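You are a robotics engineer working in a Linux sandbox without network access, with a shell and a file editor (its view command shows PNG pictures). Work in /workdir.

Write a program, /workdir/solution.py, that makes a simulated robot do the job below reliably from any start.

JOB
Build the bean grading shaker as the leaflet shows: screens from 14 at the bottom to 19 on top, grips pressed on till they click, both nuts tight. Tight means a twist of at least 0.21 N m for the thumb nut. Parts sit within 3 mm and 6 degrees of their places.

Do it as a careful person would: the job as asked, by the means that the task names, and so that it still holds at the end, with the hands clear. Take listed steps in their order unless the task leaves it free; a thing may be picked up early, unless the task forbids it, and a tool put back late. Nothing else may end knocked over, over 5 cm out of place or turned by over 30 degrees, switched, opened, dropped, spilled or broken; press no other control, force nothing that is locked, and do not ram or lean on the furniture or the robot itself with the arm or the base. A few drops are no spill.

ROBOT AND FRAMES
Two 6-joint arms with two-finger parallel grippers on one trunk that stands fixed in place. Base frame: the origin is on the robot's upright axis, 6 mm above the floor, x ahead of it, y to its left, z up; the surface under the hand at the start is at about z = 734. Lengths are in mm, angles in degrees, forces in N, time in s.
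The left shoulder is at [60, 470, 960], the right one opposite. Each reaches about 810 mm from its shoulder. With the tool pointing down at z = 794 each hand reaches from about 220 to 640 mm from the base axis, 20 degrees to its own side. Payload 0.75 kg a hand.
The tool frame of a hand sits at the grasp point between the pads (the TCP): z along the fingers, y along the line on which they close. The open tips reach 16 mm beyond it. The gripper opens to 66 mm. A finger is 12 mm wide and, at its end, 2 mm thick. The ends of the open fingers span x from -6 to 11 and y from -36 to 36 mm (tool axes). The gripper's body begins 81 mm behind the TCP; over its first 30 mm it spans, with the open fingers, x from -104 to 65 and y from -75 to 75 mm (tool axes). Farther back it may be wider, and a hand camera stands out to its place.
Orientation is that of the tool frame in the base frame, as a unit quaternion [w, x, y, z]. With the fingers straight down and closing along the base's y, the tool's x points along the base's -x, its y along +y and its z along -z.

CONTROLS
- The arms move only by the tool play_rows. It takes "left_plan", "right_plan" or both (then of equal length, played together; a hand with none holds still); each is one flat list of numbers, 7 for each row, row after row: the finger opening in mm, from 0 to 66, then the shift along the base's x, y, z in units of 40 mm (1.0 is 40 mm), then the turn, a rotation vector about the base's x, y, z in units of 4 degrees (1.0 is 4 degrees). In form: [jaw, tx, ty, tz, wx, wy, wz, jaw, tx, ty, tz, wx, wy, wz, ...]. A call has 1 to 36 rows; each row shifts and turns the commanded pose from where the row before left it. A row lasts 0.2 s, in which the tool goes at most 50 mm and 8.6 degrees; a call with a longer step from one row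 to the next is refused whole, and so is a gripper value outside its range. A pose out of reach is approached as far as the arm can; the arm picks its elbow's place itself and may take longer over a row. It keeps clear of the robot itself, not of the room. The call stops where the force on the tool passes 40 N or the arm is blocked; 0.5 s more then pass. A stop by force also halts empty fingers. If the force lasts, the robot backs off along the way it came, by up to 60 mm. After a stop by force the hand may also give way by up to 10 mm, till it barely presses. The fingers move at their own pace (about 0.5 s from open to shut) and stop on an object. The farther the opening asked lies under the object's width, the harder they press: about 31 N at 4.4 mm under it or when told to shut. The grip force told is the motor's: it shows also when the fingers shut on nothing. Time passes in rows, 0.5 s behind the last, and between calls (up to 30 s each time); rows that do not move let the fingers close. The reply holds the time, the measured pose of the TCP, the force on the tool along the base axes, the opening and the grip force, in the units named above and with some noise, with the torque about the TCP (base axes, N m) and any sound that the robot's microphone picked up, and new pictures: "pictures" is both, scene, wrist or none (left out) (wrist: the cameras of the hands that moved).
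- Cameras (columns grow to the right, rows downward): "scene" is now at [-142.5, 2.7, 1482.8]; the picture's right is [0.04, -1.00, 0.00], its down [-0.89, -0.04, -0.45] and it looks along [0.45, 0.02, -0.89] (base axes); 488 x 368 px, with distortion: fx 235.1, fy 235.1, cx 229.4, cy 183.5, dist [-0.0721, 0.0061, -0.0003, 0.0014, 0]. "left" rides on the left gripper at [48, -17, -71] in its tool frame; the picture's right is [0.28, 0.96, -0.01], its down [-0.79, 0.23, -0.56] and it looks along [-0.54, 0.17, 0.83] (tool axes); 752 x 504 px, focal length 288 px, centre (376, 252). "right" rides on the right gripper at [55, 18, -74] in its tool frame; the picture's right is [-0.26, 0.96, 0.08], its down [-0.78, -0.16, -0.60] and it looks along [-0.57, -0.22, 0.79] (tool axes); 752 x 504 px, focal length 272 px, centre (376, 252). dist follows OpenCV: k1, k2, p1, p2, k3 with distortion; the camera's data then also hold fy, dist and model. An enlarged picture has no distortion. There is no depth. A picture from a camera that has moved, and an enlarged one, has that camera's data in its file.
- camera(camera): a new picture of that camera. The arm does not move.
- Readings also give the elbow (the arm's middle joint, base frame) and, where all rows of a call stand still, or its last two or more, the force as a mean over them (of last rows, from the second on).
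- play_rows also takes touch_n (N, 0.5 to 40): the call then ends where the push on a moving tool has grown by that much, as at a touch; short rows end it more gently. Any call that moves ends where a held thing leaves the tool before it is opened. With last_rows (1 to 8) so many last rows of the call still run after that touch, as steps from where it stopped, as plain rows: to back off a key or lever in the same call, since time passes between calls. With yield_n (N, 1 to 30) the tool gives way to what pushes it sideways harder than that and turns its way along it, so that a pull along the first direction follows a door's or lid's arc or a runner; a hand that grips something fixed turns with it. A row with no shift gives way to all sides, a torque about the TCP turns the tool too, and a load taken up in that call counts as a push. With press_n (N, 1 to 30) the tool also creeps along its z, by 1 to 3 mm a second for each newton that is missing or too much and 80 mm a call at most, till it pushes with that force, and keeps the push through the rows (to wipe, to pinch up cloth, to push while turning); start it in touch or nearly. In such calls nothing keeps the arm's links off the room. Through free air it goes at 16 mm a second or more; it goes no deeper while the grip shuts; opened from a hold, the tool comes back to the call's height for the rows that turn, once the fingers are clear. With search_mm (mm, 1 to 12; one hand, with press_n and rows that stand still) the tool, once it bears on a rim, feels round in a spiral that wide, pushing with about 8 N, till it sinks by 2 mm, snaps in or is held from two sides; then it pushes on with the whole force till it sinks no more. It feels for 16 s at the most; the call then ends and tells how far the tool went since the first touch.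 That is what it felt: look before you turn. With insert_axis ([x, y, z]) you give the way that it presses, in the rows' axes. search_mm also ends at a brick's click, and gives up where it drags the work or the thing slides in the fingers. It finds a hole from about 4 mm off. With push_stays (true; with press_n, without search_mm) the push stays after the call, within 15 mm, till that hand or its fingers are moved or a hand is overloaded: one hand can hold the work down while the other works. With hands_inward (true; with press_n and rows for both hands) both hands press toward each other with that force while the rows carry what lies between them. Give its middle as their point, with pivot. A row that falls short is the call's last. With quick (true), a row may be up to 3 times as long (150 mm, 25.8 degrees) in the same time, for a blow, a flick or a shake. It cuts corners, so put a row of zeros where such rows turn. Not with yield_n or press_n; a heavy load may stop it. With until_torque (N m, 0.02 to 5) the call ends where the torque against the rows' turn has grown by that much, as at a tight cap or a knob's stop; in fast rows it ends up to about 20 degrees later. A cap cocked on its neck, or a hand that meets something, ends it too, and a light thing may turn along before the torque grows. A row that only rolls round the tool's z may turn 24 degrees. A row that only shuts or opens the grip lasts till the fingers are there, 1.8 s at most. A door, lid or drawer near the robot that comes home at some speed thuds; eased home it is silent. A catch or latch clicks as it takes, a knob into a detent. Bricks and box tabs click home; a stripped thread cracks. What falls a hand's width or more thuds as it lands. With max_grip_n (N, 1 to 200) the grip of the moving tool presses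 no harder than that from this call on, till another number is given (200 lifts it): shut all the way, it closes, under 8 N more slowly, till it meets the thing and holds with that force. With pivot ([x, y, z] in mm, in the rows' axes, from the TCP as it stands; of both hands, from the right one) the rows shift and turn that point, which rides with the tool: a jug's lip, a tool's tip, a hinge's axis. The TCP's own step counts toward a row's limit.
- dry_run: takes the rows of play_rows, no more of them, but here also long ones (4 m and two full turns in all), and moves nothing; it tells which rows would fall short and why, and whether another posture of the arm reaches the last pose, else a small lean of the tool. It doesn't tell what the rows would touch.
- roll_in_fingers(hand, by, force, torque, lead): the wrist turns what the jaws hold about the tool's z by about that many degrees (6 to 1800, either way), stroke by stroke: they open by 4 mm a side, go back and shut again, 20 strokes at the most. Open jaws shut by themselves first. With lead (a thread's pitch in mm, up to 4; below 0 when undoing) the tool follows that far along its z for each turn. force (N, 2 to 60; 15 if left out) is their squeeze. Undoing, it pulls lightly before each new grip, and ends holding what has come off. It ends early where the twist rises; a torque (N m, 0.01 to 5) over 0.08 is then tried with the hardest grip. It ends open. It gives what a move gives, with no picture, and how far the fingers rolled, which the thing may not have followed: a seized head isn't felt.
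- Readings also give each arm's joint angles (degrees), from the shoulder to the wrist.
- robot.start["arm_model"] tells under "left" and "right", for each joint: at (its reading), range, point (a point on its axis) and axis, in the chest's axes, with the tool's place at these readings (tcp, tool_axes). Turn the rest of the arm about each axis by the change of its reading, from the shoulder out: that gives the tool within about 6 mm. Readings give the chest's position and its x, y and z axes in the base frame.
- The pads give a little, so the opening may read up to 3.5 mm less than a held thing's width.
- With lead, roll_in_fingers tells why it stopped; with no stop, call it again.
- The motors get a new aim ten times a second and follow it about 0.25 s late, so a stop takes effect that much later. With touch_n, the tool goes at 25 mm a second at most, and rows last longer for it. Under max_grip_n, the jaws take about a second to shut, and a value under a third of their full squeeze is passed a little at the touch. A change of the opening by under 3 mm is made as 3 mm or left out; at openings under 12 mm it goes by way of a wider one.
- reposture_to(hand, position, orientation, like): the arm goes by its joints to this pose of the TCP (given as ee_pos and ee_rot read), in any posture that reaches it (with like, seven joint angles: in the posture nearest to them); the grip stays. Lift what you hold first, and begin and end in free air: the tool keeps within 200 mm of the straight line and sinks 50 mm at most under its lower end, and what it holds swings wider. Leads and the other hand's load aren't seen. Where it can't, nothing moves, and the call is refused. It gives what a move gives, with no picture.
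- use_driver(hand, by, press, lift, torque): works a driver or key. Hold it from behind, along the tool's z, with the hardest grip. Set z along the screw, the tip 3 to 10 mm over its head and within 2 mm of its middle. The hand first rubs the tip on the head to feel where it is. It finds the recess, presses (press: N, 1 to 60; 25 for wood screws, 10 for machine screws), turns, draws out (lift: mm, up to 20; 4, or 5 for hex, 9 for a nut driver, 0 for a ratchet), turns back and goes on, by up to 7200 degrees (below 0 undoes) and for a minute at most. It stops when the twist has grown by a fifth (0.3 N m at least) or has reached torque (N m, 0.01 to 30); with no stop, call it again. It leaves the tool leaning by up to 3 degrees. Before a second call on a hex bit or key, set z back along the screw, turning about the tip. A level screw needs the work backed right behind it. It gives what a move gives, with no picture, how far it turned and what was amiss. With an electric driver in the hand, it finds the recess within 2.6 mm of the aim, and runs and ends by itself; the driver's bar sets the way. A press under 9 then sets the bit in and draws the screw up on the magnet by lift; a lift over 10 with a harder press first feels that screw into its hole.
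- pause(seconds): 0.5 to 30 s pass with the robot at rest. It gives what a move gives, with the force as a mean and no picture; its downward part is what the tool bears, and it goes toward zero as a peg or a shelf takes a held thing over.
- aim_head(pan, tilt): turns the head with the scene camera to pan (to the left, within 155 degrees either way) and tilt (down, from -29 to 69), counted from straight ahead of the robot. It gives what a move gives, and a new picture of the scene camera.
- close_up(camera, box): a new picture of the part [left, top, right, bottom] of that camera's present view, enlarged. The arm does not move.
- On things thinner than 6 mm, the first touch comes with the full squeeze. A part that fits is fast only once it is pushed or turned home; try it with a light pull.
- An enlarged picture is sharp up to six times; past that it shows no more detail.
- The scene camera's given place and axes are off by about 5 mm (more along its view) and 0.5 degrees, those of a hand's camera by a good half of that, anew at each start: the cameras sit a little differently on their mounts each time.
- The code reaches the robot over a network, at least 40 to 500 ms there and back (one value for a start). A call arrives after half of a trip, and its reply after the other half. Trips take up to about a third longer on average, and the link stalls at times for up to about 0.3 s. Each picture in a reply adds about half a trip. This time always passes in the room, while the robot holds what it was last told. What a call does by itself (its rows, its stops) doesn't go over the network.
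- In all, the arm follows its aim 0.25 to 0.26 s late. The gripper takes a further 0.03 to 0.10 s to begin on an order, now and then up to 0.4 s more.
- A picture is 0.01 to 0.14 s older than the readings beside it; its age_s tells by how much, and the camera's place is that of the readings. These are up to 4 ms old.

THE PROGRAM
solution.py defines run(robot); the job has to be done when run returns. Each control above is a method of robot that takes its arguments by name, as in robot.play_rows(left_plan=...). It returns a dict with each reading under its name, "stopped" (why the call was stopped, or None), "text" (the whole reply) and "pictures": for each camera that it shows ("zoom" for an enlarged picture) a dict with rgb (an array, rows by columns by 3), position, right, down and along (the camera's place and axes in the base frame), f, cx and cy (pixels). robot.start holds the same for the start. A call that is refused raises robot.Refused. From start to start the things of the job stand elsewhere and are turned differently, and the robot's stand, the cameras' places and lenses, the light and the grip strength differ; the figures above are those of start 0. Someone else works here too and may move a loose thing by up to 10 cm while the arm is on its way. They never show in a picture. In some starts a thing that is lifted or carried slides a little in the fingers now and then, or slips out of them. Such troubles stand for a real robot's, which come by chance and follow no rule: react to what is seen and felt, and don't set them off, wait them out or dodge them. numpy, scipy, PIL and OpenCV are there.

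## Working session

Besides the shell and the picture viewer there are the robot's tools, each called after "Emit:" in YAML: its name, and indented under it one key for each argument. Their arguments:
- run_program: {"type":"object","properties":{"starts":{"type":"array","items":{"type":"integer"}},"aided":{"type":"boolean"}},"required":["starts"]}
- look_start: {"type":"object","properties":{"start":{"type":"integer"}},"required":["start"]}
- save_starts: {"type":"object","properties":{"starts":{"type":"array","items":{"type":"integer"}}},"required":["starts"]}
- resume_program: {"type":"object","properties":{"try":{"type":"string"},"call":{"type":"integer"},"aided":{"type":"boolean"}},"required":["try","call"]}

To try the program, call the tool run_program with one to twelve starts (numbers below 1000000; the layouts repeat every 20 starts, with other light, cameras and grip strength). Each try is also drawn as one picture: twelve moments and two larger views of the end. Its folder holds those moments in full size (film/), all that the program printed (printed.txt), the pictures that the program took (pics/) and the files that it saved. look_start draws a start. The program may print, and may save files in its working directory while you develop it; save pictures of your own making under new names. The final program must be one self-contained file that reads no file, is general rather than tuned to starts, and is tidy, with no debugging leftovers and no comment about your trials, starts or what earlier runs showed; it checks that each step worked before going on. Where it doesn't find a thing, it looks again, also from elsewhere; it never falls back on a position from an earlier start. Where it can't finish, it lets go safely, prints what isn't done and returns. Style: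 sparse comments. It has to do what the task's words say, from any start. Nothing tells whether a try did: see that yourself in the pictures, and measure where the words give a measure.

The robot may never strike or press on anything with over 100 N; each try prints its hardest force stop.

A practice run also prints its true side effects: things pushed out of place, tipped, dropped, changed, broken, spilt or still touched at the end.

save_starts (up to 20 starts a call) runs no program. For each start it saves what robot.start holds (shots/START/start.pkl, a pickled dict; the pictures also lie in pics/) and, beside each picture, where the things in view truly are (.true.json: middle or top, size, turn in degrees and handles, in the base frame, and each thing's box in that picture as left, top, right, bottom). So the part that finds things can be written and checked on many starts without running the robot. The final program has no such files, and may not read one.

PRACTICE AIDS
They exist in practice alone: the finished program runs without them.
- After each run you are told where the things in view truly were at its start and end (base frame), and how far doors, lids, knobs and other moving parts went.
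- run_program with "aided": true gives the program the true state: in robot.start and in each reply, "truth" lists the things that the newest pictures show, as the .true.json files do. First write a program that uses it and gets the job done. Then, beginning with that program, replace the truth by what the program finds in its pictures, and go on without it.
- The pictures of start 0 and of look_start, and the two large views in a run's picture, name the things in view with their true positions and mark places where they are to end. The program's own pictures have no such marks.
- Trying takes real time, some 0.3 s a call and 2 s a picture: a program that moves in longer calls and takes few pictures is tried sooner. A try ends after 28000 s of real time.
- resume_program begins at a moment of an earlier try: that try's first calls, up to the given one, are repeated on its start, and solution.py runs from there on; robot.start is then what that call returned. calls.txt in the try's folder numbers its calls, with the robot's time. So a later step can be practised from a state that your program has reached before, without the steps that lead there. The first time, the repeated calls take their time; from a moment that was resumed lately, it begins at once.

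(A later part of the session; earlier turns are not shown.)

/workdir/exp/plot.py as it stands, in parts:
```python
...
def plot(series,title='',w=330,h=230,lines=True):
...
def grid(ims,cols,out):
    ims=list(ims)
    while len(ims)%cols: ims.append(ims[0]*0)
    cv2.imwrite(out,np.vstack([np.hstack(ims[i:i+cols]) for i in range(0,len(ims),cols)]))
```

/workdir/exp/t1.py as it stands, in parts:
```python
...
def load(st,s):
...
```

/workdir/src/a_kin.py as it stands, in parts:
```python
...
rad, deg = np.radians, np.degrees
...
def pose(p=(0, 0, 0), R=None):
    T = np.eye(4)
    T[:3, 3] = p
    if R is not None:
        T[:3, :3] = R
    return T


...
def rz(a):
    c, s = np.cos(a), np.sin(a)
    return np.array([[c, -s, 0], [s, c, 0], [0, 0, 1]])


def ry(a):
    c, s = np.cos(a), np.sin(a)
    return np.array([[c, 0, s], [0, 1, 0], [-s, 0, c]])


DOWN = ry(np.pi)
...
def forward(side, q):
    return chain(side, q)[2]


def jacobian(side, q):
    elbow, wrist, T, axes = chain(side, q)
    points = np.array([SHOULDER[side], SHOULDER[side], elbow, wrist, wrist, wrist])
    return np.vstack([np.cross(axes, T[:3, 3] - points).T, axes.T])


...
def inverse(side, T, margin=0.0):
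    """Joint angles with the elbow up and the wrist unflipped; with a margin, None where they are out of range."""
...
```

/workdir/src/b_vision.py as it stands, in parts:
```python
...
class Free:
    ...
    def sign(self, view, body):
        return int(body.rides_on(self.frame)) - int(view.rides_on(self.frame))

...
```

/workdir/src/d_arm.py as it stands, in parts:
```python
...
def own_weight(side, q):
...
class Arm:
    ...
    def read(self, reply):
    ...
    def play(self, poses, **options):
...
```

```bash
cd /workdir && cut -c1-200 runs/011_start20/printed.txt | sed 's/  */ /g' | head -75
```

```text
sight (np.float64(0.9020342612419701), 1868) pred err [ 4.78 -2.05 3.41] [-0.21 -2.07 0.35] sd [0.45 0.53 0.3 ]
sight (np.float64(0.9227642276422764), 1476) pred err [-5.14 -4.47 -3.11] [ 0.33 -0.22 0.12] sd [0.44 0.37 0.19]
sight (np.float64(0.9228668941979522), 1465) pred err [-3.88 -0.14 -3.53] [-0.23 0.3 0.08] sd [0.23 0.18 0.14]
sight (np.float64(0.9401197604790419), 835) pred err [-0.69 0.67 -1.14] [-0.29 -0.29 -0.23] sd [0.3 0.3 0.21]
sight (np.float64(0.9031339031339032), 2106) pred err [ 0.54 -0.7 -1.54] [-0.24 -0.02 -0.17] sd [0.19 0.18 0.12]
sight (np.float64(0.9069767441860465), 1548) pred err [0.14 0.68 0.12] [ 0.23 0.02 -0.02] sd [0.19 0.21 0.13]
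err [ 0.38 -0.52 0.13 -0.29 -1.83 -0.16 0. 0.02 -0.03 0.21 -0.49 -0.42] [-4.33 3.31 -1.68] [-4.96 -0.93 -3.07]
big t 39.6 miss [ 0.32 0.74 -11.07] 2.22 lag [ 0.59 -1.38 0.51 -0.78 -1.3 1.02] tau [ 0.06 2.62 3.25 -0.24 1.29 -0.02] F [-2.7 -1. -6. ] []
 fix t 40.9 miss [ 3.46 -0.64 -0.61] 0.42 lag [ 0.76 -1.81 0.23 -1.35 -0.82 1.58] tau [-0.5 2.66 2.6 -0.31 0.72 -0. ] F [-0.1 -1.4 -6.2] []
 fix t 42.1 miss [1.68 1.4 4.69] 1.07 lag [ 0.71 -1.5 0.43 -1.25 -0.77 1.3 ] tau [-0.37 1.58 0.08 -0.09 -0.38 0.01] F [ 4.7 0.7 -2.4] []
 fix t 43.2 miss [0.81 0.9 3.42] 0.61 lag [ 0.61 0.05 0.67 -1.31 -0.66 1.45] tau [ 0.42 -0.06 1.35 0.08 0.7 0.01] F [-4.8 -0.6 -1.3] []
(0, 0, -10) t 45.0 miss [-1.23 0.34 4.1 ] 0.46 lag [ 0.48 0.63 0.67 -1.18 -0.93 1.12] tau [-0.1 -1.71 -2.06 0.14 -0.63 0.02] F [1.6 0.3 4.5] []
 fix t 46.1 miss [-0.49 1.47 -1.06] 0.05 lag [ 0.36 0.57 0.54 -0.68 -0.74 0.73] tau [-0.26 -1.95 -2.08 0.05 -0.4 0.01] F [ 1.2 -0.3 5.5] []
(0, 0, -10) t 47.5 miss [-0.71 1.18 -0.69] 0.15 lag [ 0.15 0.52 0.63 -0.58 -0.77 0.47] tau [-0.14 -1.85 -2.18 0.01 -0.44 -0.03] F [1.8 0.2 5.5] []
 fix t 48.6 miss [ 0.21 -0.93 -0.5 ] 0.23 lag [ 0.45 -1.53 0.44 -1.09 -0.76 1.02] tau [ 0.44 1.46 -0.2 0.06 -0.41 -0.06] F [ 4.6 2.7 -2.2] []
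(1.5, 0, 0) t 49.7 miss [-1.98 1.08 -3.64] 0.52 lag [ 0.47 0.38 0.05 -0.94 -0.72 1.14] tau [-0.14 0.4 2.82 -0.11 1.58 0.06] F [-7.6 -3.2 -1.9] []
 fix t 51.0 miss [-0.82 1.04 0.53] 0.17 lag [ 0.31 -1.39 -0.03 -1.05 -0.7 1.05] tau [ 0. 2.85 3. -0.18 0.61 -0. ] F [-1.4 -0.4 -7.8] []
(0, -1.5, 0) t 52.2 miss [ 0.5 -0.36 0.92] 0.31 lag [ 0.54 0.44 -0. -1.52 -0.64 1.64] tau [ 0.44 -0.03 1.3 -0. 0.94 -0.04] F [-4.4 -0.6 -0.1] []
 fix t 53.3 miss [ 1.08 -0.14 1.66] 0.45 lag [ 0.61 0.54 0.07 -1.21 -0.41 1.56] tau [-0.29 -1.6 -1.64 -0.03 -0.2 -0. ] F [ 0.9 -0.5 4.8] []
(0, 0, 15) t 55.1 miss [-1.02 0.82 1.17] 0.31 lag [ 0.39 -1.1 -0.19 -0.81 -0.54 0.75] tau [-0.46 3.04 3. -0.28 0.52 0.03] F [-0.4 -1.2 -8.2] []
 fix t 56.2 miss [-1.01 1.52 0.34] 0.3 lag [ 0.27 0.63 -0.22 -0.91 -0.59 0.71] tau [ 0.51 0.83 3.88 -0.11 2.01 -0.04] F [-10.2 -2.5 -4.1] []
big t 59.2 miss [-5.97 0.85 -3.2 ] 0.91 lag [ 0.23 0.82 -1.13 -1.17 -0.98 0.98] tau [ 1.05 0.48 3.96 -0.1 2.64 -0.06] F [-12.4 0.6 3.1] []
 fix t 60.4 miss [ 0.82 -0.01 -0.22] 0.32 lag [ 0.24 0.75 -1.11 -0.9 -0.73 1.09] tau [ 0.85 0.6 4.22 -0.17 2.76 -0.04] F [-13.1 0.2 3. ] []
 fix t 61.5 miss [2.09 0.64 1.55] 0.43 lag [ 0.34 -1.25 -0.58 -1.5 -0.94 1.54] tau [ 0.4 3.67 3.55 -0.21 0.99 -0. ] F [-5.3 0.4 -6.6] []
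 fix t 62.6 miss [-2.47 0.06 -2.35] 0.8 lag [ 0.46 -1.39 0.47 -1.23 -1.1 1.13] tau [-1.01 -0.03 -3.91 0.14 -2.27 0.05] F [14.2 -0.7 -3.1] []
(0, 0, -10) t 64.0 miss [-1.54 0.41 -4.58] 0.61 lag [ 0.51 0.24 0.44 -1.42 -1.18 1.35] tau [ 0.31 -1.72 -1.21 0.13 -0.01 -0.05] F [1.2 0.5 3.8] []
 fix t 65.2 miss [-0.04 1.35 -4.29] 0.13 lag [ 0.36 -1.88 0.35 -1.2 -0.62 1.36] tau [-0.67 0.17 -3.68 0.2 -2.09 0.07] F [13.8 0. -3.6] []
(0, 0, -10) t 66.3 miss [ 0.87 0.62 -0.63] 0.63 lag [ 0.1 0.26 0.11 -1.07 -0.26 1.11] tau [-0.12 -2.41 -2.55 0.12 -0.71 -0.05] F [4.5 0. 4.1] []
 fix t 67.5 miss [5.75 0.18 2.34] 1.14 lag [ 0.15 0.08 -0.52 -1.53 -0.27 1.32] tau [ 0.38 0.61 4.31 -0.19 2.24 0.06] F [-14.4 -0.4 2.4] []
(1.5, 0, 0) t 68.7 miss [ 0.67 -0.21 0.51] 0.26 lag [ 0.45 0.27 0.15 -1.32 -0.2 1.5 ] tau [-0.66 -2.02 -1.8 0.03 -0.86 0.01] F [ 1.7 -1. 2.8] []
 fix t 69.8 miss [0.37 0.81 0.2 ] 0.15 lag [ 0.41 0.24 0.23 -1.21 -0.22 1.39] tau [ 0.04 -1.48 -1.85 0.23 -0.88 0.02] F [3.1 0.5 1.5] []
(0, -1.5, 0) t 70.9 miss [-1.83 -0.7 -0.12] 0.75 lag [ 0.41 -1.84 0.19 -1.62 -0.85 1.67] tau [ 0.05 1.84 -1.19 0.04 -1.45 0.01] F [ 7.4 1. -6.6] []
 fix t 72.1 miss [-1.04 -0.01 0.31] 0.64 lag [ 0.61 0.32 -0.54 -1.77 -0.68 1.76] tau [-0.2 -0.63 0.11 -0.07 0.41 -0.02] F [-1.2 -0.7 2.2] []
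(0, 0, 15) t 73.8 miss [-1.58 1.43 1.67] 0.5 lag [ 0.57 -1.59 -0.57 -1.33 -0.81 1.63] tau [ 0. 3.95 3.25 -0.25 0.68 0.02] F [-3.7 -0.2 -7.6] []
 fix t 75.0 miss [0.12 0.94 2.25] 0.26 lag [ 0.38 0.6 -0.62 -1.26 -0.76 1.42] tau [ 0.05 -0.28 2.07 -0.11 1.55 -0.01] F [-7.5 -0.8 3.1] []
big t 77.9 miss [3.57 0.49 8.39] 1.81 lag [ 0.69 0.15 0.11 -1.07 -0.69 1.72] tau [-0.42 -0.35 -3.59 -0.17 -2.24 0.01] F [10. 1. -3.9] []
 fix t 79.1 miss [ 1.97 -0.12 4.98] 1.01 lag [ 0.83 1.63 -0.67 -1.13 -0.7 1.74] tau [-0.11 0.63 2.9 -0.06 1.27 0.01] F [-7.3 -2.2 0.2] []
 fix t 80.3 miss [-0.64 -0.24 0.13] 0.34 lag [ 0.94 1.66 -0.67 -1.32 -0.9 1.81] tau [ 0.09 0.26 2.41 -0.06 1.36 -0.05] F [-6.5 -1.5 2.2] []
 fix t 81.4 miss [-1.05 0.5 -1.09] 0.49 lag [ 0.81 1.46 -0.71 -1.04 -0.82 1.6 ] tau [-0.06 0.32 2.01 -0.22 1.2 -0.11] F [-4.9 -1.9 1.8] []
(0, 0, -10) t 82.7 miss [-0.72 -0.49 0.59] 0.44 lag [ 0.46 1.67 0.26 -1.09 -1.4 1.57] tau [ 0.13 -1.95 -2.64 0.02 -0.45 -0.03] F [4.1 1.4 6.2] []
 fix t 83.9 miss [-0.81 0.03 -0.97] 0.27 lag [ 0.79 1.58 0.1 -1.14 -1.12 1.59] tau [-0.25 -1.59 -2.58 -0.01 -0.55 0.05] F [4.9 0.5 4.7] []
(0, 0, -10) t 85.2 miss [-0.89 0.1 -0.17] 0.28 lag [ 0.35 1.78 -0.12 -1.05 -0.96 1.39] tau [ 0.07 -2.1 -2.66 0.13 -0.45 0.06] F [4. 1.5 6.6] []
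 fix t 86.4 miss [-1.48 -1.13 -1.72] 0.32 lag [ 0.45 1.57 -0.88 -0.89 -0.58 1.34] tau [0.08 0.05 1.58 0.12 0.82 0.04] F [-4.6 -0.7 1.9] []
(1.5, 0, 0) t 87.5 miss [0.22 0.32 0.21] 0.38 lag [ 0.92 1.47 -0.67 -1.32 -0.89 1.6 ] tau [-0.1 0.72 3.46 -0.16 1.45 -0.03] F [-8.8 -2.7 0.9] []
 fix t 88.7 miss [0.01 1.24 0.01] 0.36 lag [ 0.86 0.02 0.09 -1.42 -1.23 1.73] tau [-0.35 0.42 -1.75 -0.22 -1.07 -0.03] F [ 6.2 0.2 -4.1] []
(0, -1.5, 0) t 89.8 miss [ 1.14 0.6 -0.13] 0.43 lag [ 0.57 -0.05 0.15 -1.42 -0.95 1.98] tau [ 0.13 -0.11 -3.56 0.1 -1.79 0.03] F [10.1 3.1 -4. ] []
 fix t 91.0 miss [ 0.03 0.55 -0.06] 0.17 lag [ 0.78 -0.06 0.15 -1.06 -0.83 1.43] tau [-0.35 0.85 -0.51 -0.09 -0.92 0.02] F [ 2.9 -0.5 -5.7] []
(0, 0, 15) t 92.7 miss [ 1.19 0.69 -1.04] 0.16 lag [ 0.51 -0.4 -0.48 -1.1 -0.64 1.54] tau [0.37 2.68 2.87 0.3 0.26 0.08] F [-3.8 0.7 -9.2] []
 fix t 93.9 miss [1.69 0.46 1.69] 0.31 lag [ 0.6 -0.24 0.4 -1.3 -0.77 1.82] tau [ 0.2 0.16 -2.76 -0.02 -2.03 -0.08] F [ 7.9 2.4 -5.7] []
sight (np.float64(0.856140350877193), 285) pred err [-0.85 -1.73 -0.94] [ 0.36 -0.14 0.1 ] sd [0.28 0.27 0.41]
hover t 122.8 miss [-1.45 0.29 -0.63] 0.23 lag [-0.01 1.29 -1.64 -0.3 0.62 0.3 ] tau [ 0.48 -0.05 0.93 0.24 0.75 0.06] F [-2.7 1.1 1.9] []
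push0 t 124.4 miss [-1.54 0.4 -4.24] 0.23 lag [-0.03 1.49 -1.68 -0.3 0.46 0.29] tau [-0.36 -0.52 2.64 -0.07 2. 0.03] F [-8.5 -1.4 6.1] []
push1 t 126.0 miss [-1.24 0.23 -4.34] 0.23 lag [ 0.15 2.14 -1.68 -0.78 -0.16 0.81] tau [-0.14 -3.16 4.51 -0.16 3.64 -0.05] F [-19.1 -1.8 16.4] []
push2 t 127.5 miss [-1.14 0.13 -4.44] 0.23 lag [ 0.17 2.81 -1.73 -0.78 -0.79 0.83] tau [ 0.03 -5.63 4.66 -0.05 4.72 0.01] F [-22.7 -1.5 24.8] []
STOP stopped in row 4 (right hand): the force on the tool passed its limit at 40 N (the readings are from after the stop); the commanded pose is now the measured one
push3 t 129.0 miss [-1.24 1.23 -4.56] 0.42 lag [ 0.07 3.45 -1.72 -0.96 -1.54 0.98] tau [-0.05 -1.38 -0.69 -0.01 -0.1 0.01] F [-0.1 -0.1 3. ] ['stops so far: 1, the hardest at 40 N', 'stopped in 
sight (np.float64(0.8991596638655462), 238) pred err [-0.34 -0.85 -0.18] [-0.23 -0. -0.31] sd [0.15 0.15 0.26]
up t 137.6 miss [-0.99 0.04 12.1 ] 0.31 lag [-0.05 4.09 -1.52 -0.75 -1.51 0.34] tau [-0.05 -1.86 -1.49 0.09 -0.25 0.08] F [2. 0.2 3.8] ['stops so far: 1, the hardest at 40 N']
STOP stopped in row 6 (right hand): the force on the tool changed by as much as was asked; the commanded pose now lies on the row's line, as far along as the tool got
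touch t 139.5 miss [-0.94 -0.42 -4.34] 0.34 lag [-0.03 12.93 -4.14 -0.69 -7.73 0.37] tau [ 0.13 -2.13 -2.04 0.06 -0.78 -0. ] F [2.8 0.5 3.1] ['stops so far: 1, the hardest at 40 N', "stopped in row
still t 140.8 miss [-1.14 -0.43 -4.16] 0.37 lag [-0.03 12.93 -4.09 -0.7 -7.9 0.38] tau [ 0.39 -0.81 -0.48 0.19 -0.39 0.04] F [-0.6 1. 1. ] ['stops so far: 1, the hardest at 40 N']
up60 t 142.8 miss [-8.77 -1.8 43.76] 2.39 lag [ 0.14 10.14 -1.25 -0.81 -10.12 0.44] tau [0.47 2.78 2.1 0.29 0.1 0.05] F [-2.7 1.1 -6.5] ['stops so far: 1, the hardest at 40 N']
repost t 143.8 miss [-9.57 -2.32 42.61] 2.71 lag [ 0.07 -0.2 0.07 -0.02 -0.21 0.19] tau [-0.37 -1.42 -0.87 -0.2 -0.03 -0.05] F [ 0.5 -1. 3.3] ['stops so far: 1, the hardest at 40 N']
STOP stopped in row 7 (right hand): the force on the tool passed its limit at 50 N (the readings are from after the stop); the commanded pose is now the measured one
up t 152.1 miss [-5.62 -2.29 11.69] 1.6 lag [ 0.23 1.95 0.12 0.58 -3.03 -0.3 ] tau [ 0.15 -1.94 -2.3 -0. -0.86 -0.01] F [4.2 0.6 2.6] ['stops so far: 2, the hardest at 50 N']
STOP stopped in row 6 (right hand): the force on the tool changed by as much as was asked; the commanded pose now lies on the row's line, as far along as the tool got
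touch t 154.1 miss [-6.97 -2.7 -4.39] 1.91 lag [ 0.34 10.81 -2.11 0.49 -9.99 -0.19] tau [ 0.09 -1.24 -0.3 0.07 0.03 0.03] F [-1.3 0.2 3. ] ['stops so far: 2, the hardest at 50 N', "stopped in 
still t 155.4 miss [-6.97 -2.7 -4.39] 1.91 lag [ 0.34 10.81 -2.11 0.49 -9.99 -0.19] tau [ 0.21 -1.27 -0.4 0.08 0.05 -0.02] F [-0.9 0.4 3.1] ['stops so far: 2, the hardest at 50 N']
up60 t 157.4 miss [-11.2 -3.22 43.69] 3.63 lag [ 0.36 7.8 0.85 0.42 -11.66 -0.08] tau [-0.53 3.17 2.54 -0.13 0.21 0.05] F [-3.4 -1.4 -7.2] ['stops so far: 2, the hardest at 50 N']
repost t 158.4 miss [-12.1 -3.02 42.16] 3.86 lag [-0.03 -0.18 -0.06 -0.02 0.01 0.1 ] tau [ 0.01 -1.86 -1.18 0.03 -0.04 0.01] F [0.8 0.1 4.3] ['stops so far: 2, the hardest at 50 N']
up t 166.6 miss [-0.18 -0.57 10.01] 0.21 lag [-0.34 -2.38 -0.59 0.09 0.15 -0.55] tau [0.17 2.7 1.64 0.19 0.14 0.07] F [-1.1 0.5 -6. ] ['stops so far: 2, the hardest at 50 N']
press t 177.3 miss [ 4.89 0.48 -4.64] 1.47 lag [ 0.02 -3.08 -0.3 0.17 2.25 -0.1 ] tau [-0.24 -5.85 2.54 -0.18 3.65 -0.05] F [-15.9 -1.8 22.6] ['stops so far: 2, the hardest at 50 N']
still t 178.6 miss [ 4.99 0.48 -4.64] 1.47 lag [ 0.02 -3.09 -0.27 0.17 2.23 -0.1 ] tau [-0.58 -5.83 2.74 -0.27 3.75 -0.04] F [-16.5 -2.6 22.8] ['stops so far: 2, the hardest at 50 N']
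up80 t 180.9 miss [ 1.64 1.65 51.14] 0.47 lag [-0.12 -5.62 -1.45 -0.03 4.11 0.15] tau [0.5 3.13 2.41 0.19 0.2 0.01] F [-3. 1. -7.1] ['stops so far: 2, the hardest at 50 N']
```

```bash
cd /workdir && cat > exp/e6.py <<'E'
def run(robot):
    a=Arm(robot,'right'); rng=np.random.default_rng(0); log=[]
    for pi,(P,lean) in enumerate([((600,-400,1030),30),((560,-420,860),20),((330,-400,860),0)]):
        T=pose(P,rz(rad(20))@ry(-rad(lean))@DOWN); q0=inverse('right',T)
        a.read(robot.reposture_to(hand='right',position=list(T[:3,3]),orientation=list(np.roll(Rotation.from_matrix(T[:3,:3]).as_quat(),1)),like=list(np.insert(deg(q0),2,0)))); a.aim=T
        for trick in (1,0):
            c=np.zeros(6); d=np.ones(6)
            for i in range(70 if trick else 30):
                d=np.where(rng.random(6)<.25,-d,d); d=np.where(abs(c)>rad([1,3,2,2,2,2]),-np.sign(c),d)
                c=c+d*rng.uniform(0,1,6)*rad([.4,1.6,.9,.6,.6,.6])
                Tc=forward('right',q0+c)
                a.play([Tc@pose(R=rz(rad(-1.5*d[5]*trick))),Tc,Tc]); q1=a.q.copy(); F=a.force; M=a.moment
                if i%5==0: a.read(robot.pause(seconds=3))
                log.append((pi,trick,q0+c,q1,a.q.copy(),F,M))
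    pickle.dump(log,open('log.pkl','wb'))
E
cat src/a_kin.py src/b_vision.py src/c_parts.py src/d_arm.py exp/dev.py exp/e6.py > solution.py; cat exp/plot.py
```

```text
import numpy as np, cv2
COL=[(200,0,0),(0,0,220),(0,150,0),(0,140,220),(160,0,160),(100,100,0)]
def plot(series,title='',w=330,h=230,lines=True):
    im=np.full((h,w,3),255,np.uint8)
    xs=np.concatenate([np.asarray(s[0],float) for s in series]); ys=np.concatenate([np.asarray(s[1],float) for s in series])
    x0,x1,y0,y1=xs.min(),xs.max()+1e-9,ys.min(),ys.max()+1e-9
    f=lambda x,y:(int(10+(x-x0)/(x1-x0)*(w-20)),int(h-18-(y-y0)/(y1-y0)*(h-38)))
    if y0<0<y1: cv2.line(im,f(x0,0),f(x1,0),(200,200,200))
    for k,(x,y) in enumerate(series):
        P=[f(a,b) for a,b in zip(x,y)]
        if lines: cv2.polylines(im,[np.array(P)],False,COL[k%6],1,cv2.LINE_AA)
        for p in P: cv2.circle(im,p,2,COL[k%6],-1)
    cv2.putText(im,title,(4,12),0,.42,(0,0,0)); cv2.putText(im,'x %.3g..%.3g y %.3g..%.3g'%(x0,x1,y0,y1),(4,h-4),0,.42,(0,0,0))
    cv2.rectangle(im,(0,0),(w-1,h-1),(0,0,0)); return im
def grid(ims,cols,out):
    ims=list(ims)
    while len(ims)%cols: ims.append(ims[0]*0)
    cv2.imwrite(out,np.vstack([np.hstack(ims[i:i+cols]) for i in range(0,len(ims),cols)]))
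```

Emit:
run_program:
  starts: [20,21]
  aided: true

```text
start 20: the program ran to its end; ended at 633 s after 363 calls; force stops 0; side effects: none; picture: runs/012_start20/film.png
truly, at the start (base frame, mm): catch pan middle [294.0, -318.0, 752.0], turned -164.0 degrees; blue grading screen middle [619.0, 103.0, 752.0], turned -118.0 degrees; red grading screen middle [392.0, -402.0, 752.0], turned -101.0 degrees; yellow grading screen middle [597.0, -71.0, 752.0], turned -127.0 degrees; green grading screen middle [574.0, -216.0, 752.0], turned -89.0 degrees; black grading screen middle [487.0, 224.0, 752.0], turned -119.0 degrees; white grading screen middle [543.0, -340.0, 752.0], turned -98.0 degrees; shaker lid middle [402.0, 89.0, 750.0], turned -110.0 degrees; clamp bar middle [362.0, -72.0, 749.0], turned -104.0 degrees; rubber buffer middle [490.0, 97.0, 742.0], turned -22.0 degrees; thumb nut middle [609.0, 256.0, 742.0], turned -86.0 degrees; shaker grip middle [392.0, 248.0, 749.0], turned -11.0 degrees; thumb nut middle [556.0, -497.0, 742.0], turned -180.0 degrees; shaker grip middle [409.0, -496.0, 749.0], turned -127.0 degrees; shaker base middle [453.0, -108.0, 878.0], turned -100.0 degrees; wooden ribs middle [359.0, -69.0, 738.0], turned -97.0 degrees
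truly, at the end (base frame, mm): catch pan middle [294.0, -318.0, 752.0], turned -164.0 degrees; blue grading screen middle [619.0, 103.0, 752.0], turned -118.0 degrees; red grading screen middle [392.0, -402.0, 752.0], turned -101.0 degrees; yellow grading screen middle [597.0, -71.0, 752.0], turned -127.0 degrees; green grading screen middle [574.0, -216.0, 752.0], turned -89.0 degrees; black grading screen middle [487.0, 224.0, 752.0], turned -119.0 degrees; white grading screen middle [543.0, -340.0, 752.0], turned -98.0 degrees; shaker lid middle [402.0, 89.0, 750.0], turned -110.0 degrees; clamp bar middle [362.0, -72.0, 749.0], turned -104.0 degrees; rubber buffer middle [490.0, 97.0, 742.0], turned -22.0 degrees; rubber buffer middle [604.0, -433.0, 742.0], turned 111.0 degrees; thumb nut middle [609.0, 256.0, 742.0], turned -86.0 degrees; shaker grip middle [392.0, 248.0, 749.0], turned -11.0 degrees; shaker grip middle [409.0, -496.0, 749.0], turned -127.0 degrees; wooden ribs middle [359.0, -69.0, 738.0], turned -97.0 degrees; shaker base middle [453.0, -108.0, 878.0], turned -100.0 degrees

start 21: the program ran to its end; ended at 678 s after 363 calls; force stops 0; side effects: none; picture: runs/012_start21/film.png
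truly, at the start (base frame, mm): catch pan middle [358.0, -210.0, 747.0], turned -59.0 degrees; blue grading screen middle [548.0, 178.0, 747.0], turned -112.0 degrees; red grading screen middle [521.0, -380.0, 747.0], turned -34.0 degrees; yellow grading screen middle [598.0, 74.0, 747.0], turned -91.0 degrees; green grading screen middle [577.0, -87.0, 747.0], turned 79.0 degrees; black grading screen middle [427.0, 285.0, 747.0], turned -80.0 degrees; white grading screen middle [506.0, -251.0, 747.0], turned -117.0 degrees; shaker lid middle [310.0, 224.0, 745.0], turned -103.0 degrees; clamp bar middle [324.0, -58.0, 745.0], turned 98.0 degrees; rubber buffer middle [561.0, 361.0, 738.0], turned -115.0 degrees; rubber buffer middle [642.0, -202.0, 738.0], turned -4.0 degrees; thumb nut middle [468.0, 153.0, 738.0], turned -22.0 degrees; shaker grip middle [306.0, 340.0, 745.0], turned 112.0 degrees; thumb nut middle [648.0, -322.0, 738.0], turned 26.0 degrees; shaker grip middle [318.0, -370.0, 745.0], turned 30.0 degrees; wooden ribs middle [323.0, -40.0, 734.0], turned -80.0 degrees
truly, at the end (base frame, mm): catch pan middle [358.0, -210.0, 747.0], turned -59.0 degrees; blue grading screen middle [548.0, 178.0, 747.0], turned -112.0 degrees; red grading screen middle [521.0, -380.0, 747.0], turned -34.0 degrees; yellow grading screen middle [598.0, 74.0, 747.0], turned -91.0 degrees; green grading screen middle [577.0, -87.0, 747.0], turned 79.0 degrees; black grading screen middle [427.0, 285.0, 747.0], turned -80.0 degrees; white grading screen middle [506.0, -251.0, 747.0], turned -117.0 degrees; shaker lid middle [310.0, 224.0, 745.0], turned -103.0 degrees; clamp bar middle [324.0, -58.0, 745.0], turned 98.0 degrees; rubber buffer middle [561.0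, 361.0, 738.0], turned -115.0 degrees; rubber buffer middle [642.0, -202.0, 738.0], turned -4.0 degrees; thumb nut middle [468.0, 153.0, 738.0], turned -22.0 degrees; shaker grip middle [306.0, 340.0, 745.0], turned 112.0 degrees; thumb nut middle [648.0, -322.0, 738.0], turned 26.0 degrees; shaker grip middle [318.0, -370.0, 745.0], turned 30.0 degrees; wooden ribs middle [323.0, -40.0, 734.0], turned -80.0 degrees
```

```bash
cd /workdir && cat > exp/t5.py <<'E'
exec(open('src/a_kin.py').read()); import pickle,sys
from plot import *
np.set_printoptions(precision=2,suppress=True,linewidth=170)
ims=[]
for st in (20,21):
    log=pickle.load(open(f'runs/012_start{st}/log.pkl','rb'))
    pi=np.array([l[0] for l in log]); tr=np.array([l[1] for l in log]); c,q1,q2=[deg(np.array([l[k] for l in log])) for k in (2,3,4)]
    dq=q1-np.roll(q2,1,0); lag=c-q1; ok=pi==np.roll(pi,1); ask=c-np.roll(q2,1,0)
    print('creep',abs(q2-q1).max(0))
    for t in (1,0):
        for j in range(6): ims.append(plot([(ask[m,j],lag[m,j]) for m in [ok&(pi==p)&(tr==t) for p in range(3)]],f'st{st} trick{t} j{j+1} lag vs asked',lines=False,w=310))
grid(ims,6,'/tmp/a.png')
E
python3 exp/t5.py
```

```text
creep [0.04 0.07 0.07 0.14 0.11 0.21]
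creep [0.07 0.07 0.14 0.2  0.17 0.19]
```

View /tmp/a.png

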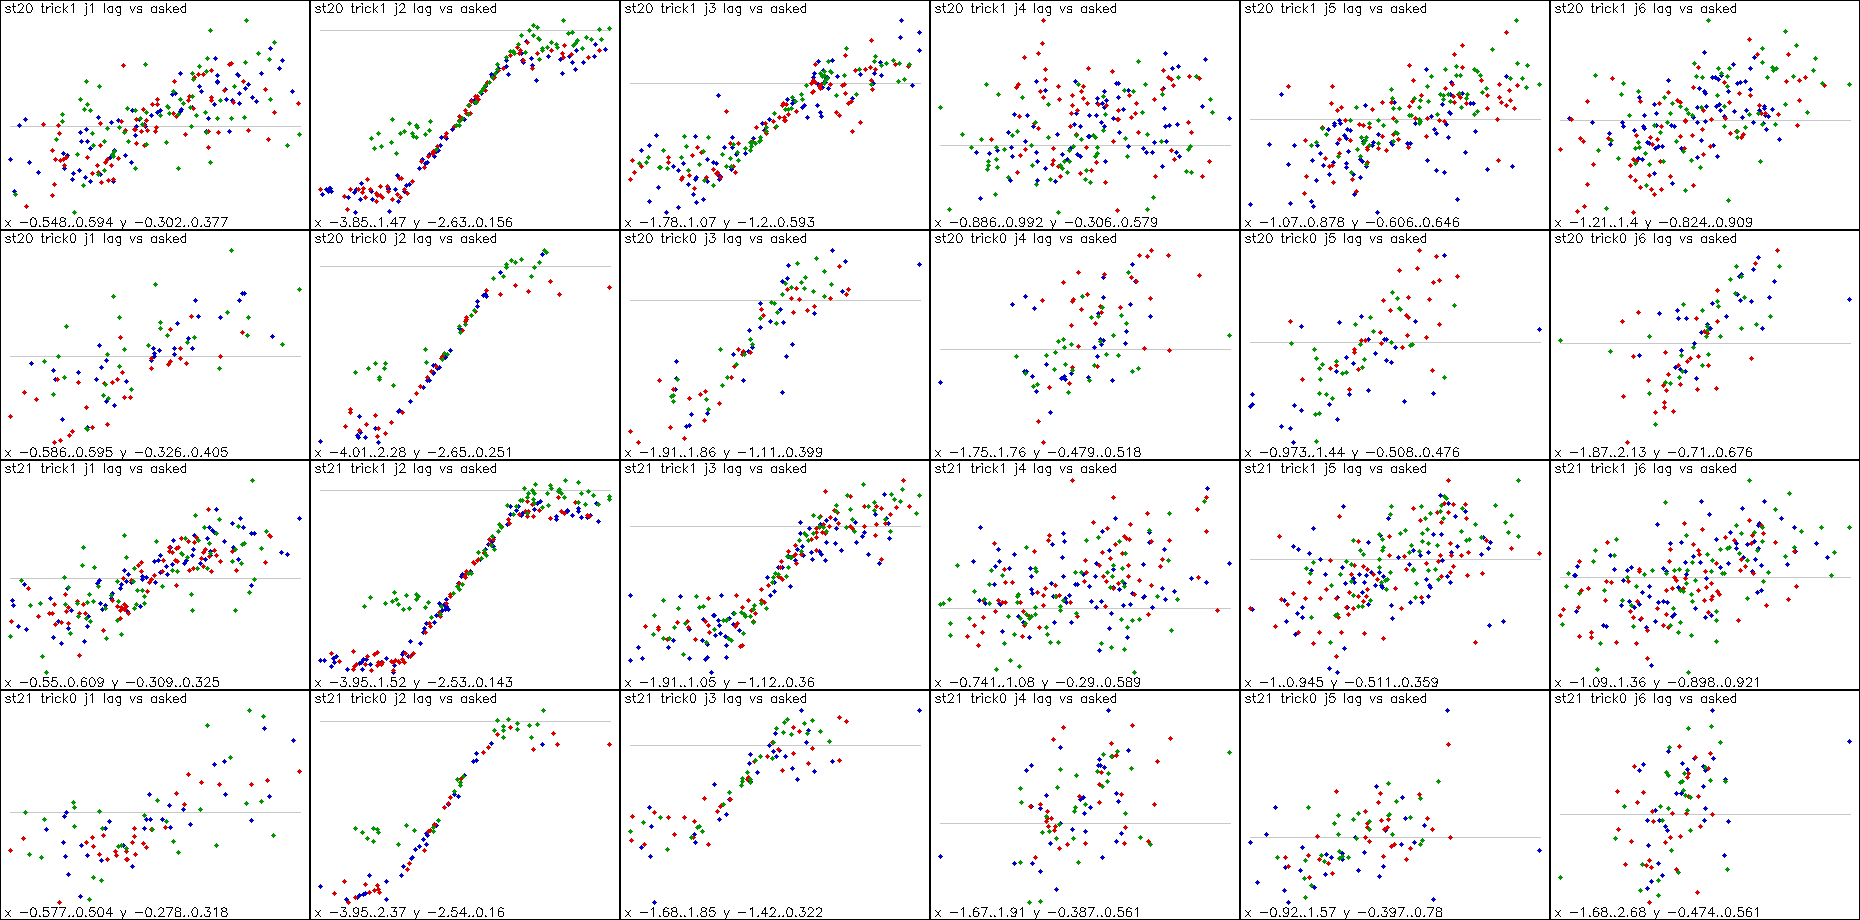

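```bash
cd /workdir && cat > exp/t5.py <<'E'
for f in ('a_kin','b_vision','c_parts','d_arm'): exec(open(f'src/{f}.py').read())
import pickle,sys
np.set_printoptions(precision=2,suppress=True,linewidth=170)
R=[];TT=[]
for st in (20,21):
    log=pickle.load(open(f'runs/012_start{st}/log.pkl','rb'))
    pi=np.array([l[0] for l in log]); tr=np.array([l[1] for l in log]); c,q1,q2=[deg(np.array([l[k] for l in log])) for k in (2,3,4)]
    F,M=[np.array([l[k] for l in log]) for k in (5,6)]
    dq=q1-np.roll(q2,1,0); lag=c-q1; ok=pi==np.roll(pi,1); ask=c-np.roll(q2,1,0)
    thr=np.array([.04,.1,.12,.12,.12,.15])
    for p in range(3):
        m=ok&(pi==p); q=rad(q1[m].mean(0))
        lo=np.array([lag[m&(dq[:,j]<-thr[j]),j].mean() for j in range(6)]); hi=np.array([lag[m&(dq[:,j]>thr[j]),j].mean() for j in range(6)])
        print(st,p,'g',own_weight('right',q),'lo',lo,'hi',hi)
        J=jacobian('right',q)
        for i in np.flatnonzero(m&np.all(abs(dq[:,:3])>thr[:3],1)):
            r=J@rad(lag[i]-np.where(dq[i]>0,hi,lo)); R.append(np.r_[r[:3],deg(r[3:]),tr[i]])
        # wrench against direction of last motion
        S=np.sign(dq)*(abs(dq)>thr); mm=m&np.all(abs(dq[:,:3])>thr[:3],1)
        A=np.c_[S[mm],np.ones(mm.sum())]; W=np.c_[F,M][mm]; B=np.linalg.lstsq(A,W,rcond=None)[0]
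        Js=np.vstack([J[:3]/1000,J[3:]])
        if st==20: print((B@Js).T,'res',(W-A@B).std(0))
R=np.array(R)
for t in (0,1): print(t,(R[:,6]==t).sum(),R[R[:,6]==t,:6].std(0))
print(np.corrcoef(R[:,:6].T))
E
python3 exp/t5.py
```

```text
20 0 g [ 0.    7.51  4.12 -0.12  0.39  0.  ] lo [-0.06 -2.38 -0.65  0.03 -0.18  0.09] hi [ 0.11 -0.46 -0.02  0.1  -0.11  0.09]
[[-0.17  0.16 -0.24 -0.12 -0.09 -0.08 -0.09]
 [ 0.04 -0.94 -1.44  0.05 -0.03 -0.18  0.46]
 [-0.    0.94 -2.8   0.16 -0.34 -0.28 -0.12]
 [-0.06  0.    0.1  -0.08 -0.01  0.01 -0.03]
 [-0.02  1.04 -1.59  0.06 -0.28 -0.06 -0.19]
 [ 0.   -0.01 -0.01 -0.03 -0.01 -0.   -0.  ]] res [3.66 0.58 1.46 0.06 0.16 0.03]
20 1 g [ 0.    7.44  3.45 -0.08  0.29  0.  ] lo [-0.09 -2.34 -0.7   0.2  -0.03 -0.09] hi [ 0.03 -0.47 -0.01  0.14  0.1  -0.06]
[[-0.15  0.03 -0.15  0.23  0.08  0.05 -0.02]
 [-0.45 -1.21 -1.15 -0.24 -0.05  0.    0.54]
 [-0.95  0.84 -2.15  0.43 -0.71  0.77  0.16]
 [ 0.01 -0.02  0.04 -0.04  0.05 -0.04 -0.05]
 [-0.54  0.84 -1.01  0.32 -0.49  0.51 -0.11]
 [ 0.    0.   -0.01 -0.05  0.01 -0.01 -0.02]] res [3.56 0.63 1.26 0.04 0.19 0.03]
20 2 g [ 0.    4.1   2.86 -0.    0.07 -0.  ] lo [ 0.03 -1.49 -0.69  0.   -0.05  0.1 ] hi [ 0.06 -0.1   0.1   0.01  0.15  0.08]
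[[-0.05 -0.    0.03  0.    0.06 -0.04  0.03]
 [-0.05 -0.69 -0.9  -0.09  0.26  0.15  0.23]
 [-0.16  0.66 -2.28 -0.13  0.52  0.32 -0.23]
 [-0.03  0.01  0.01 -0.07  0.02 -0.01  0.03]
 [-0.01  0.77 -0.98 -0.03 -0.04  0.04 -0.18]
 [-0.01  0.    0.   -0.04 -0.01 -0.    0.  ]] res [1.19 0.74 0.45 0.05 0.16 0.04]
21 0 g [ 0.    7.51  4.12 -0.12  0.39  0.  ] lo [-0.09 -2.27 -0.72  0.12 -0.08  0.05] hi [ 0.09 -0.41 -0.11  0.08 -0.05  0.05]
21 1 g [ 0.    7.44  3.45 -0.08  0.29  0.  ] lo [-0.09 -2.38 -0.69  0.1  -0.11 -0.02] hi [ 0.06 -0.35 -0.06  0.18  0.   -0.11]
21 2 g [ 0.    4.09  2.86 -0.    0.07 -0.  ] lo [-0.05 -1.43 -0.71  0.04 -0.02  0.08] hi [ 0.04 -0.1   0.1   0.08  0.09 -0.05]
0 40 [1.33 0.66 3.06 0.14 0.42 0.18]
1 117 [1.07 0.7  2.19 0.15 0.33 0.28]
[[ 1.    0.03  0.43  0.1  -0.57  0.05]
 [ 0.03  1.    0.01  0.13 -0.02  0.15]
 [ 0.43  0.01  1.    0.1  -0.89  0.15]
 [ 0.1   0.13  0.1   1.   -0.07 -0.39]
 [-0.57 -0.02 -0.89 -0.07  1.   -0.18]
 [ 0.05  0.15  0.15 -0.39 -0.18  1.  ]]
```

```bash
cd /workdir && cat > exp/e6.py <<'E'
def run(robot):
    a=Arm(robot,'right'); rng=np.random.default_rng(0); log=[]
    T=pose((560,-420,900),rz(rad(10))@ry(-rad(20))@DOWN); q0=inverse('right',T)
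    a.read(robot.reposture_to(hand='right',position=list(T[:3,3]),orientation=list(np.roll(Rotation.from_matrix(T[:3,:3]).as_quat(),1)),like=list(np.insert(deg(q0),2,0)))); a.aim=T
    def rec(tag): log.append((tag,inverse('right',a.aim,None),a.q.copy(),a.force,a.moment))
    for i in range(20): a.play([a.aim]*(1 if i<10 else 5)); rec('still')
    for tag,n in (('mono1',1),('mono5',5),('trick',1),('trickbig',1)):
        a.play([forward('right',q0-rad(3))]); c=q0.copy(); a.play([forward('right',c)]*2)
        for i in range(36):
            c=c+rad([.02,.02,.02,.04,.04,.04]); Tc=forward('right',c)
            pre={'trick':[Tc@pose(R=rz(rad(-1.5)))],'trickbig':[Tc@pose(R=rz(rad(-6)))]}.get(tag,[])
            a.play(pre+[Tc]*n); rec(tag)
    pickle.dump(log,open('log.pkl','wb'))
E
cat src/a_kin.py src/b_vision.py src/c_parts.py src/d_arm.py exp/dev.py exp/e6.py > solution.py
cat > exp/t5.py <<'E'
exec(open('src/a_kin.py').read()); import pickle,sys,glob
from plot import *
log=pickle.load(open(sorted(glob.glob('runs/*_start20/log.pkl'))[-1],'rb')); ims=[]
for tag in ('still','mono1','mono5','trick','trickbig'):
    c,q=[deg(np.array([l[k] for l in log if l[0]==tag])) for k in (1,2)]
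    for j in range(6): ims.append(plot([(range(len(c)),c[:,j]-c[0,j]),(range(len(c)),q[:,j]-c[0,j])],f'{tag} j{j+1}',w=300,h=180))
grid(ims,6,'/tmp/a.png')
E
```

```text
(no output)
```

Emit:
run_program:
  starts: [20]
  aided: true

```text
start 20: the program ran to its end; ended at 220 s after 173 calls; force stops 0; side effects: none; picture: runs/013_start20/film.png
truly, at the start (base frame, mm): catch pan middle [294.0, -318.0, 752.0], turned -164.0 degrees; blue grading screen middle [619.0, 103.0, 752.0], turned -118.0 degrees; red grading screen middle [392.0, -402.0, 752.0], turned -101.0 degrees; yellow grading screen middle [597.0, -71.0, 752.0], turned -127.0 degrees; green grading screen middle [574.0, -216.0, 752.0], turned -89.0 degrees; black grading screen middle [487.0, 224.0, 752.0], turned -119.0 degrees; white grading screen middle [543.0, -340.0, 752.0], turned -98.0 degrees; shaker lid middle [402.0, 89.0, 750.0], turned -110.0 degrees; clamp bar middle [362.0, -72.0, 749.0], turned -104.0 degrees; rubber buffer middle [490.0, 97.0, 742.0], turned -22.0 degrees; thumb nut middle [609.0, 256.0, 742.0], turned -86.0 degrees; shaker grip middle [392.0, 248.0, 749.0], turned -11.0 degrees; thumb nut middle [556.0, -497.0, 742.0], turned -180.0 degrees; shaker grip middle [409.0, -496.0, 749.0], turned -127.0 degrees; shaker base middle [453.0, -108.0, 878.0], turned -100.0 degrees; wooden ribs middle [359.0, -69.0, 738.0], turned -97.0 degrees
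truly, at the end (base frame, mm): catch pan middle [294.0, -318.0, 752.0], turned -164.0 degrees; blue grading screen middle [619.0, 103.0, 752.0], turned -118.0 degrees; red grading screen middle [392.0, -402.0, 752.0], turned -101.0 degrees; yellow grading screen middle [597.0, -71.0, 752.0], turned -127.0 degrees; green grading screen middle [574.0, -216.0, 752.0], turned -89.0 degrees; black grading screen middle [487.0, 224.0, 752.0], turned -119.0 degrees; white grading screen middle [543.0, -340.0, 752.0], turned -98.0 degrees; shaker lid middle [402.0, 89.0, 750.0], turned -110.0 degrees; clamp bar middle [362.0, -72.0, 749.0], turned -104.0 degrees; rubber buffer middle [490.0, 97.0, 742.0], turned -22.0 degrees; rubber buffer middle [604.0, -433.0, 742.0], turned 111.0 degrees; thumb nut middle [609.0, 256.0, 742.0], turned -86.0 degrees; shaker grip middle [392.0, 248.0, 749.0], turned -11.0 degrees; thumb nut middle [556.0, -497.0, 742.0], turned -180.0 degrees; shaker grip middle [409.0, -496.0, 749.0], turned -127.0 degrees; leaflet middle [793.0, -250.0, 871.0], turned -96.0 degrees
```

```bash
cd /workdir && python3 exp/t5.py
```

```text
(no output)
```

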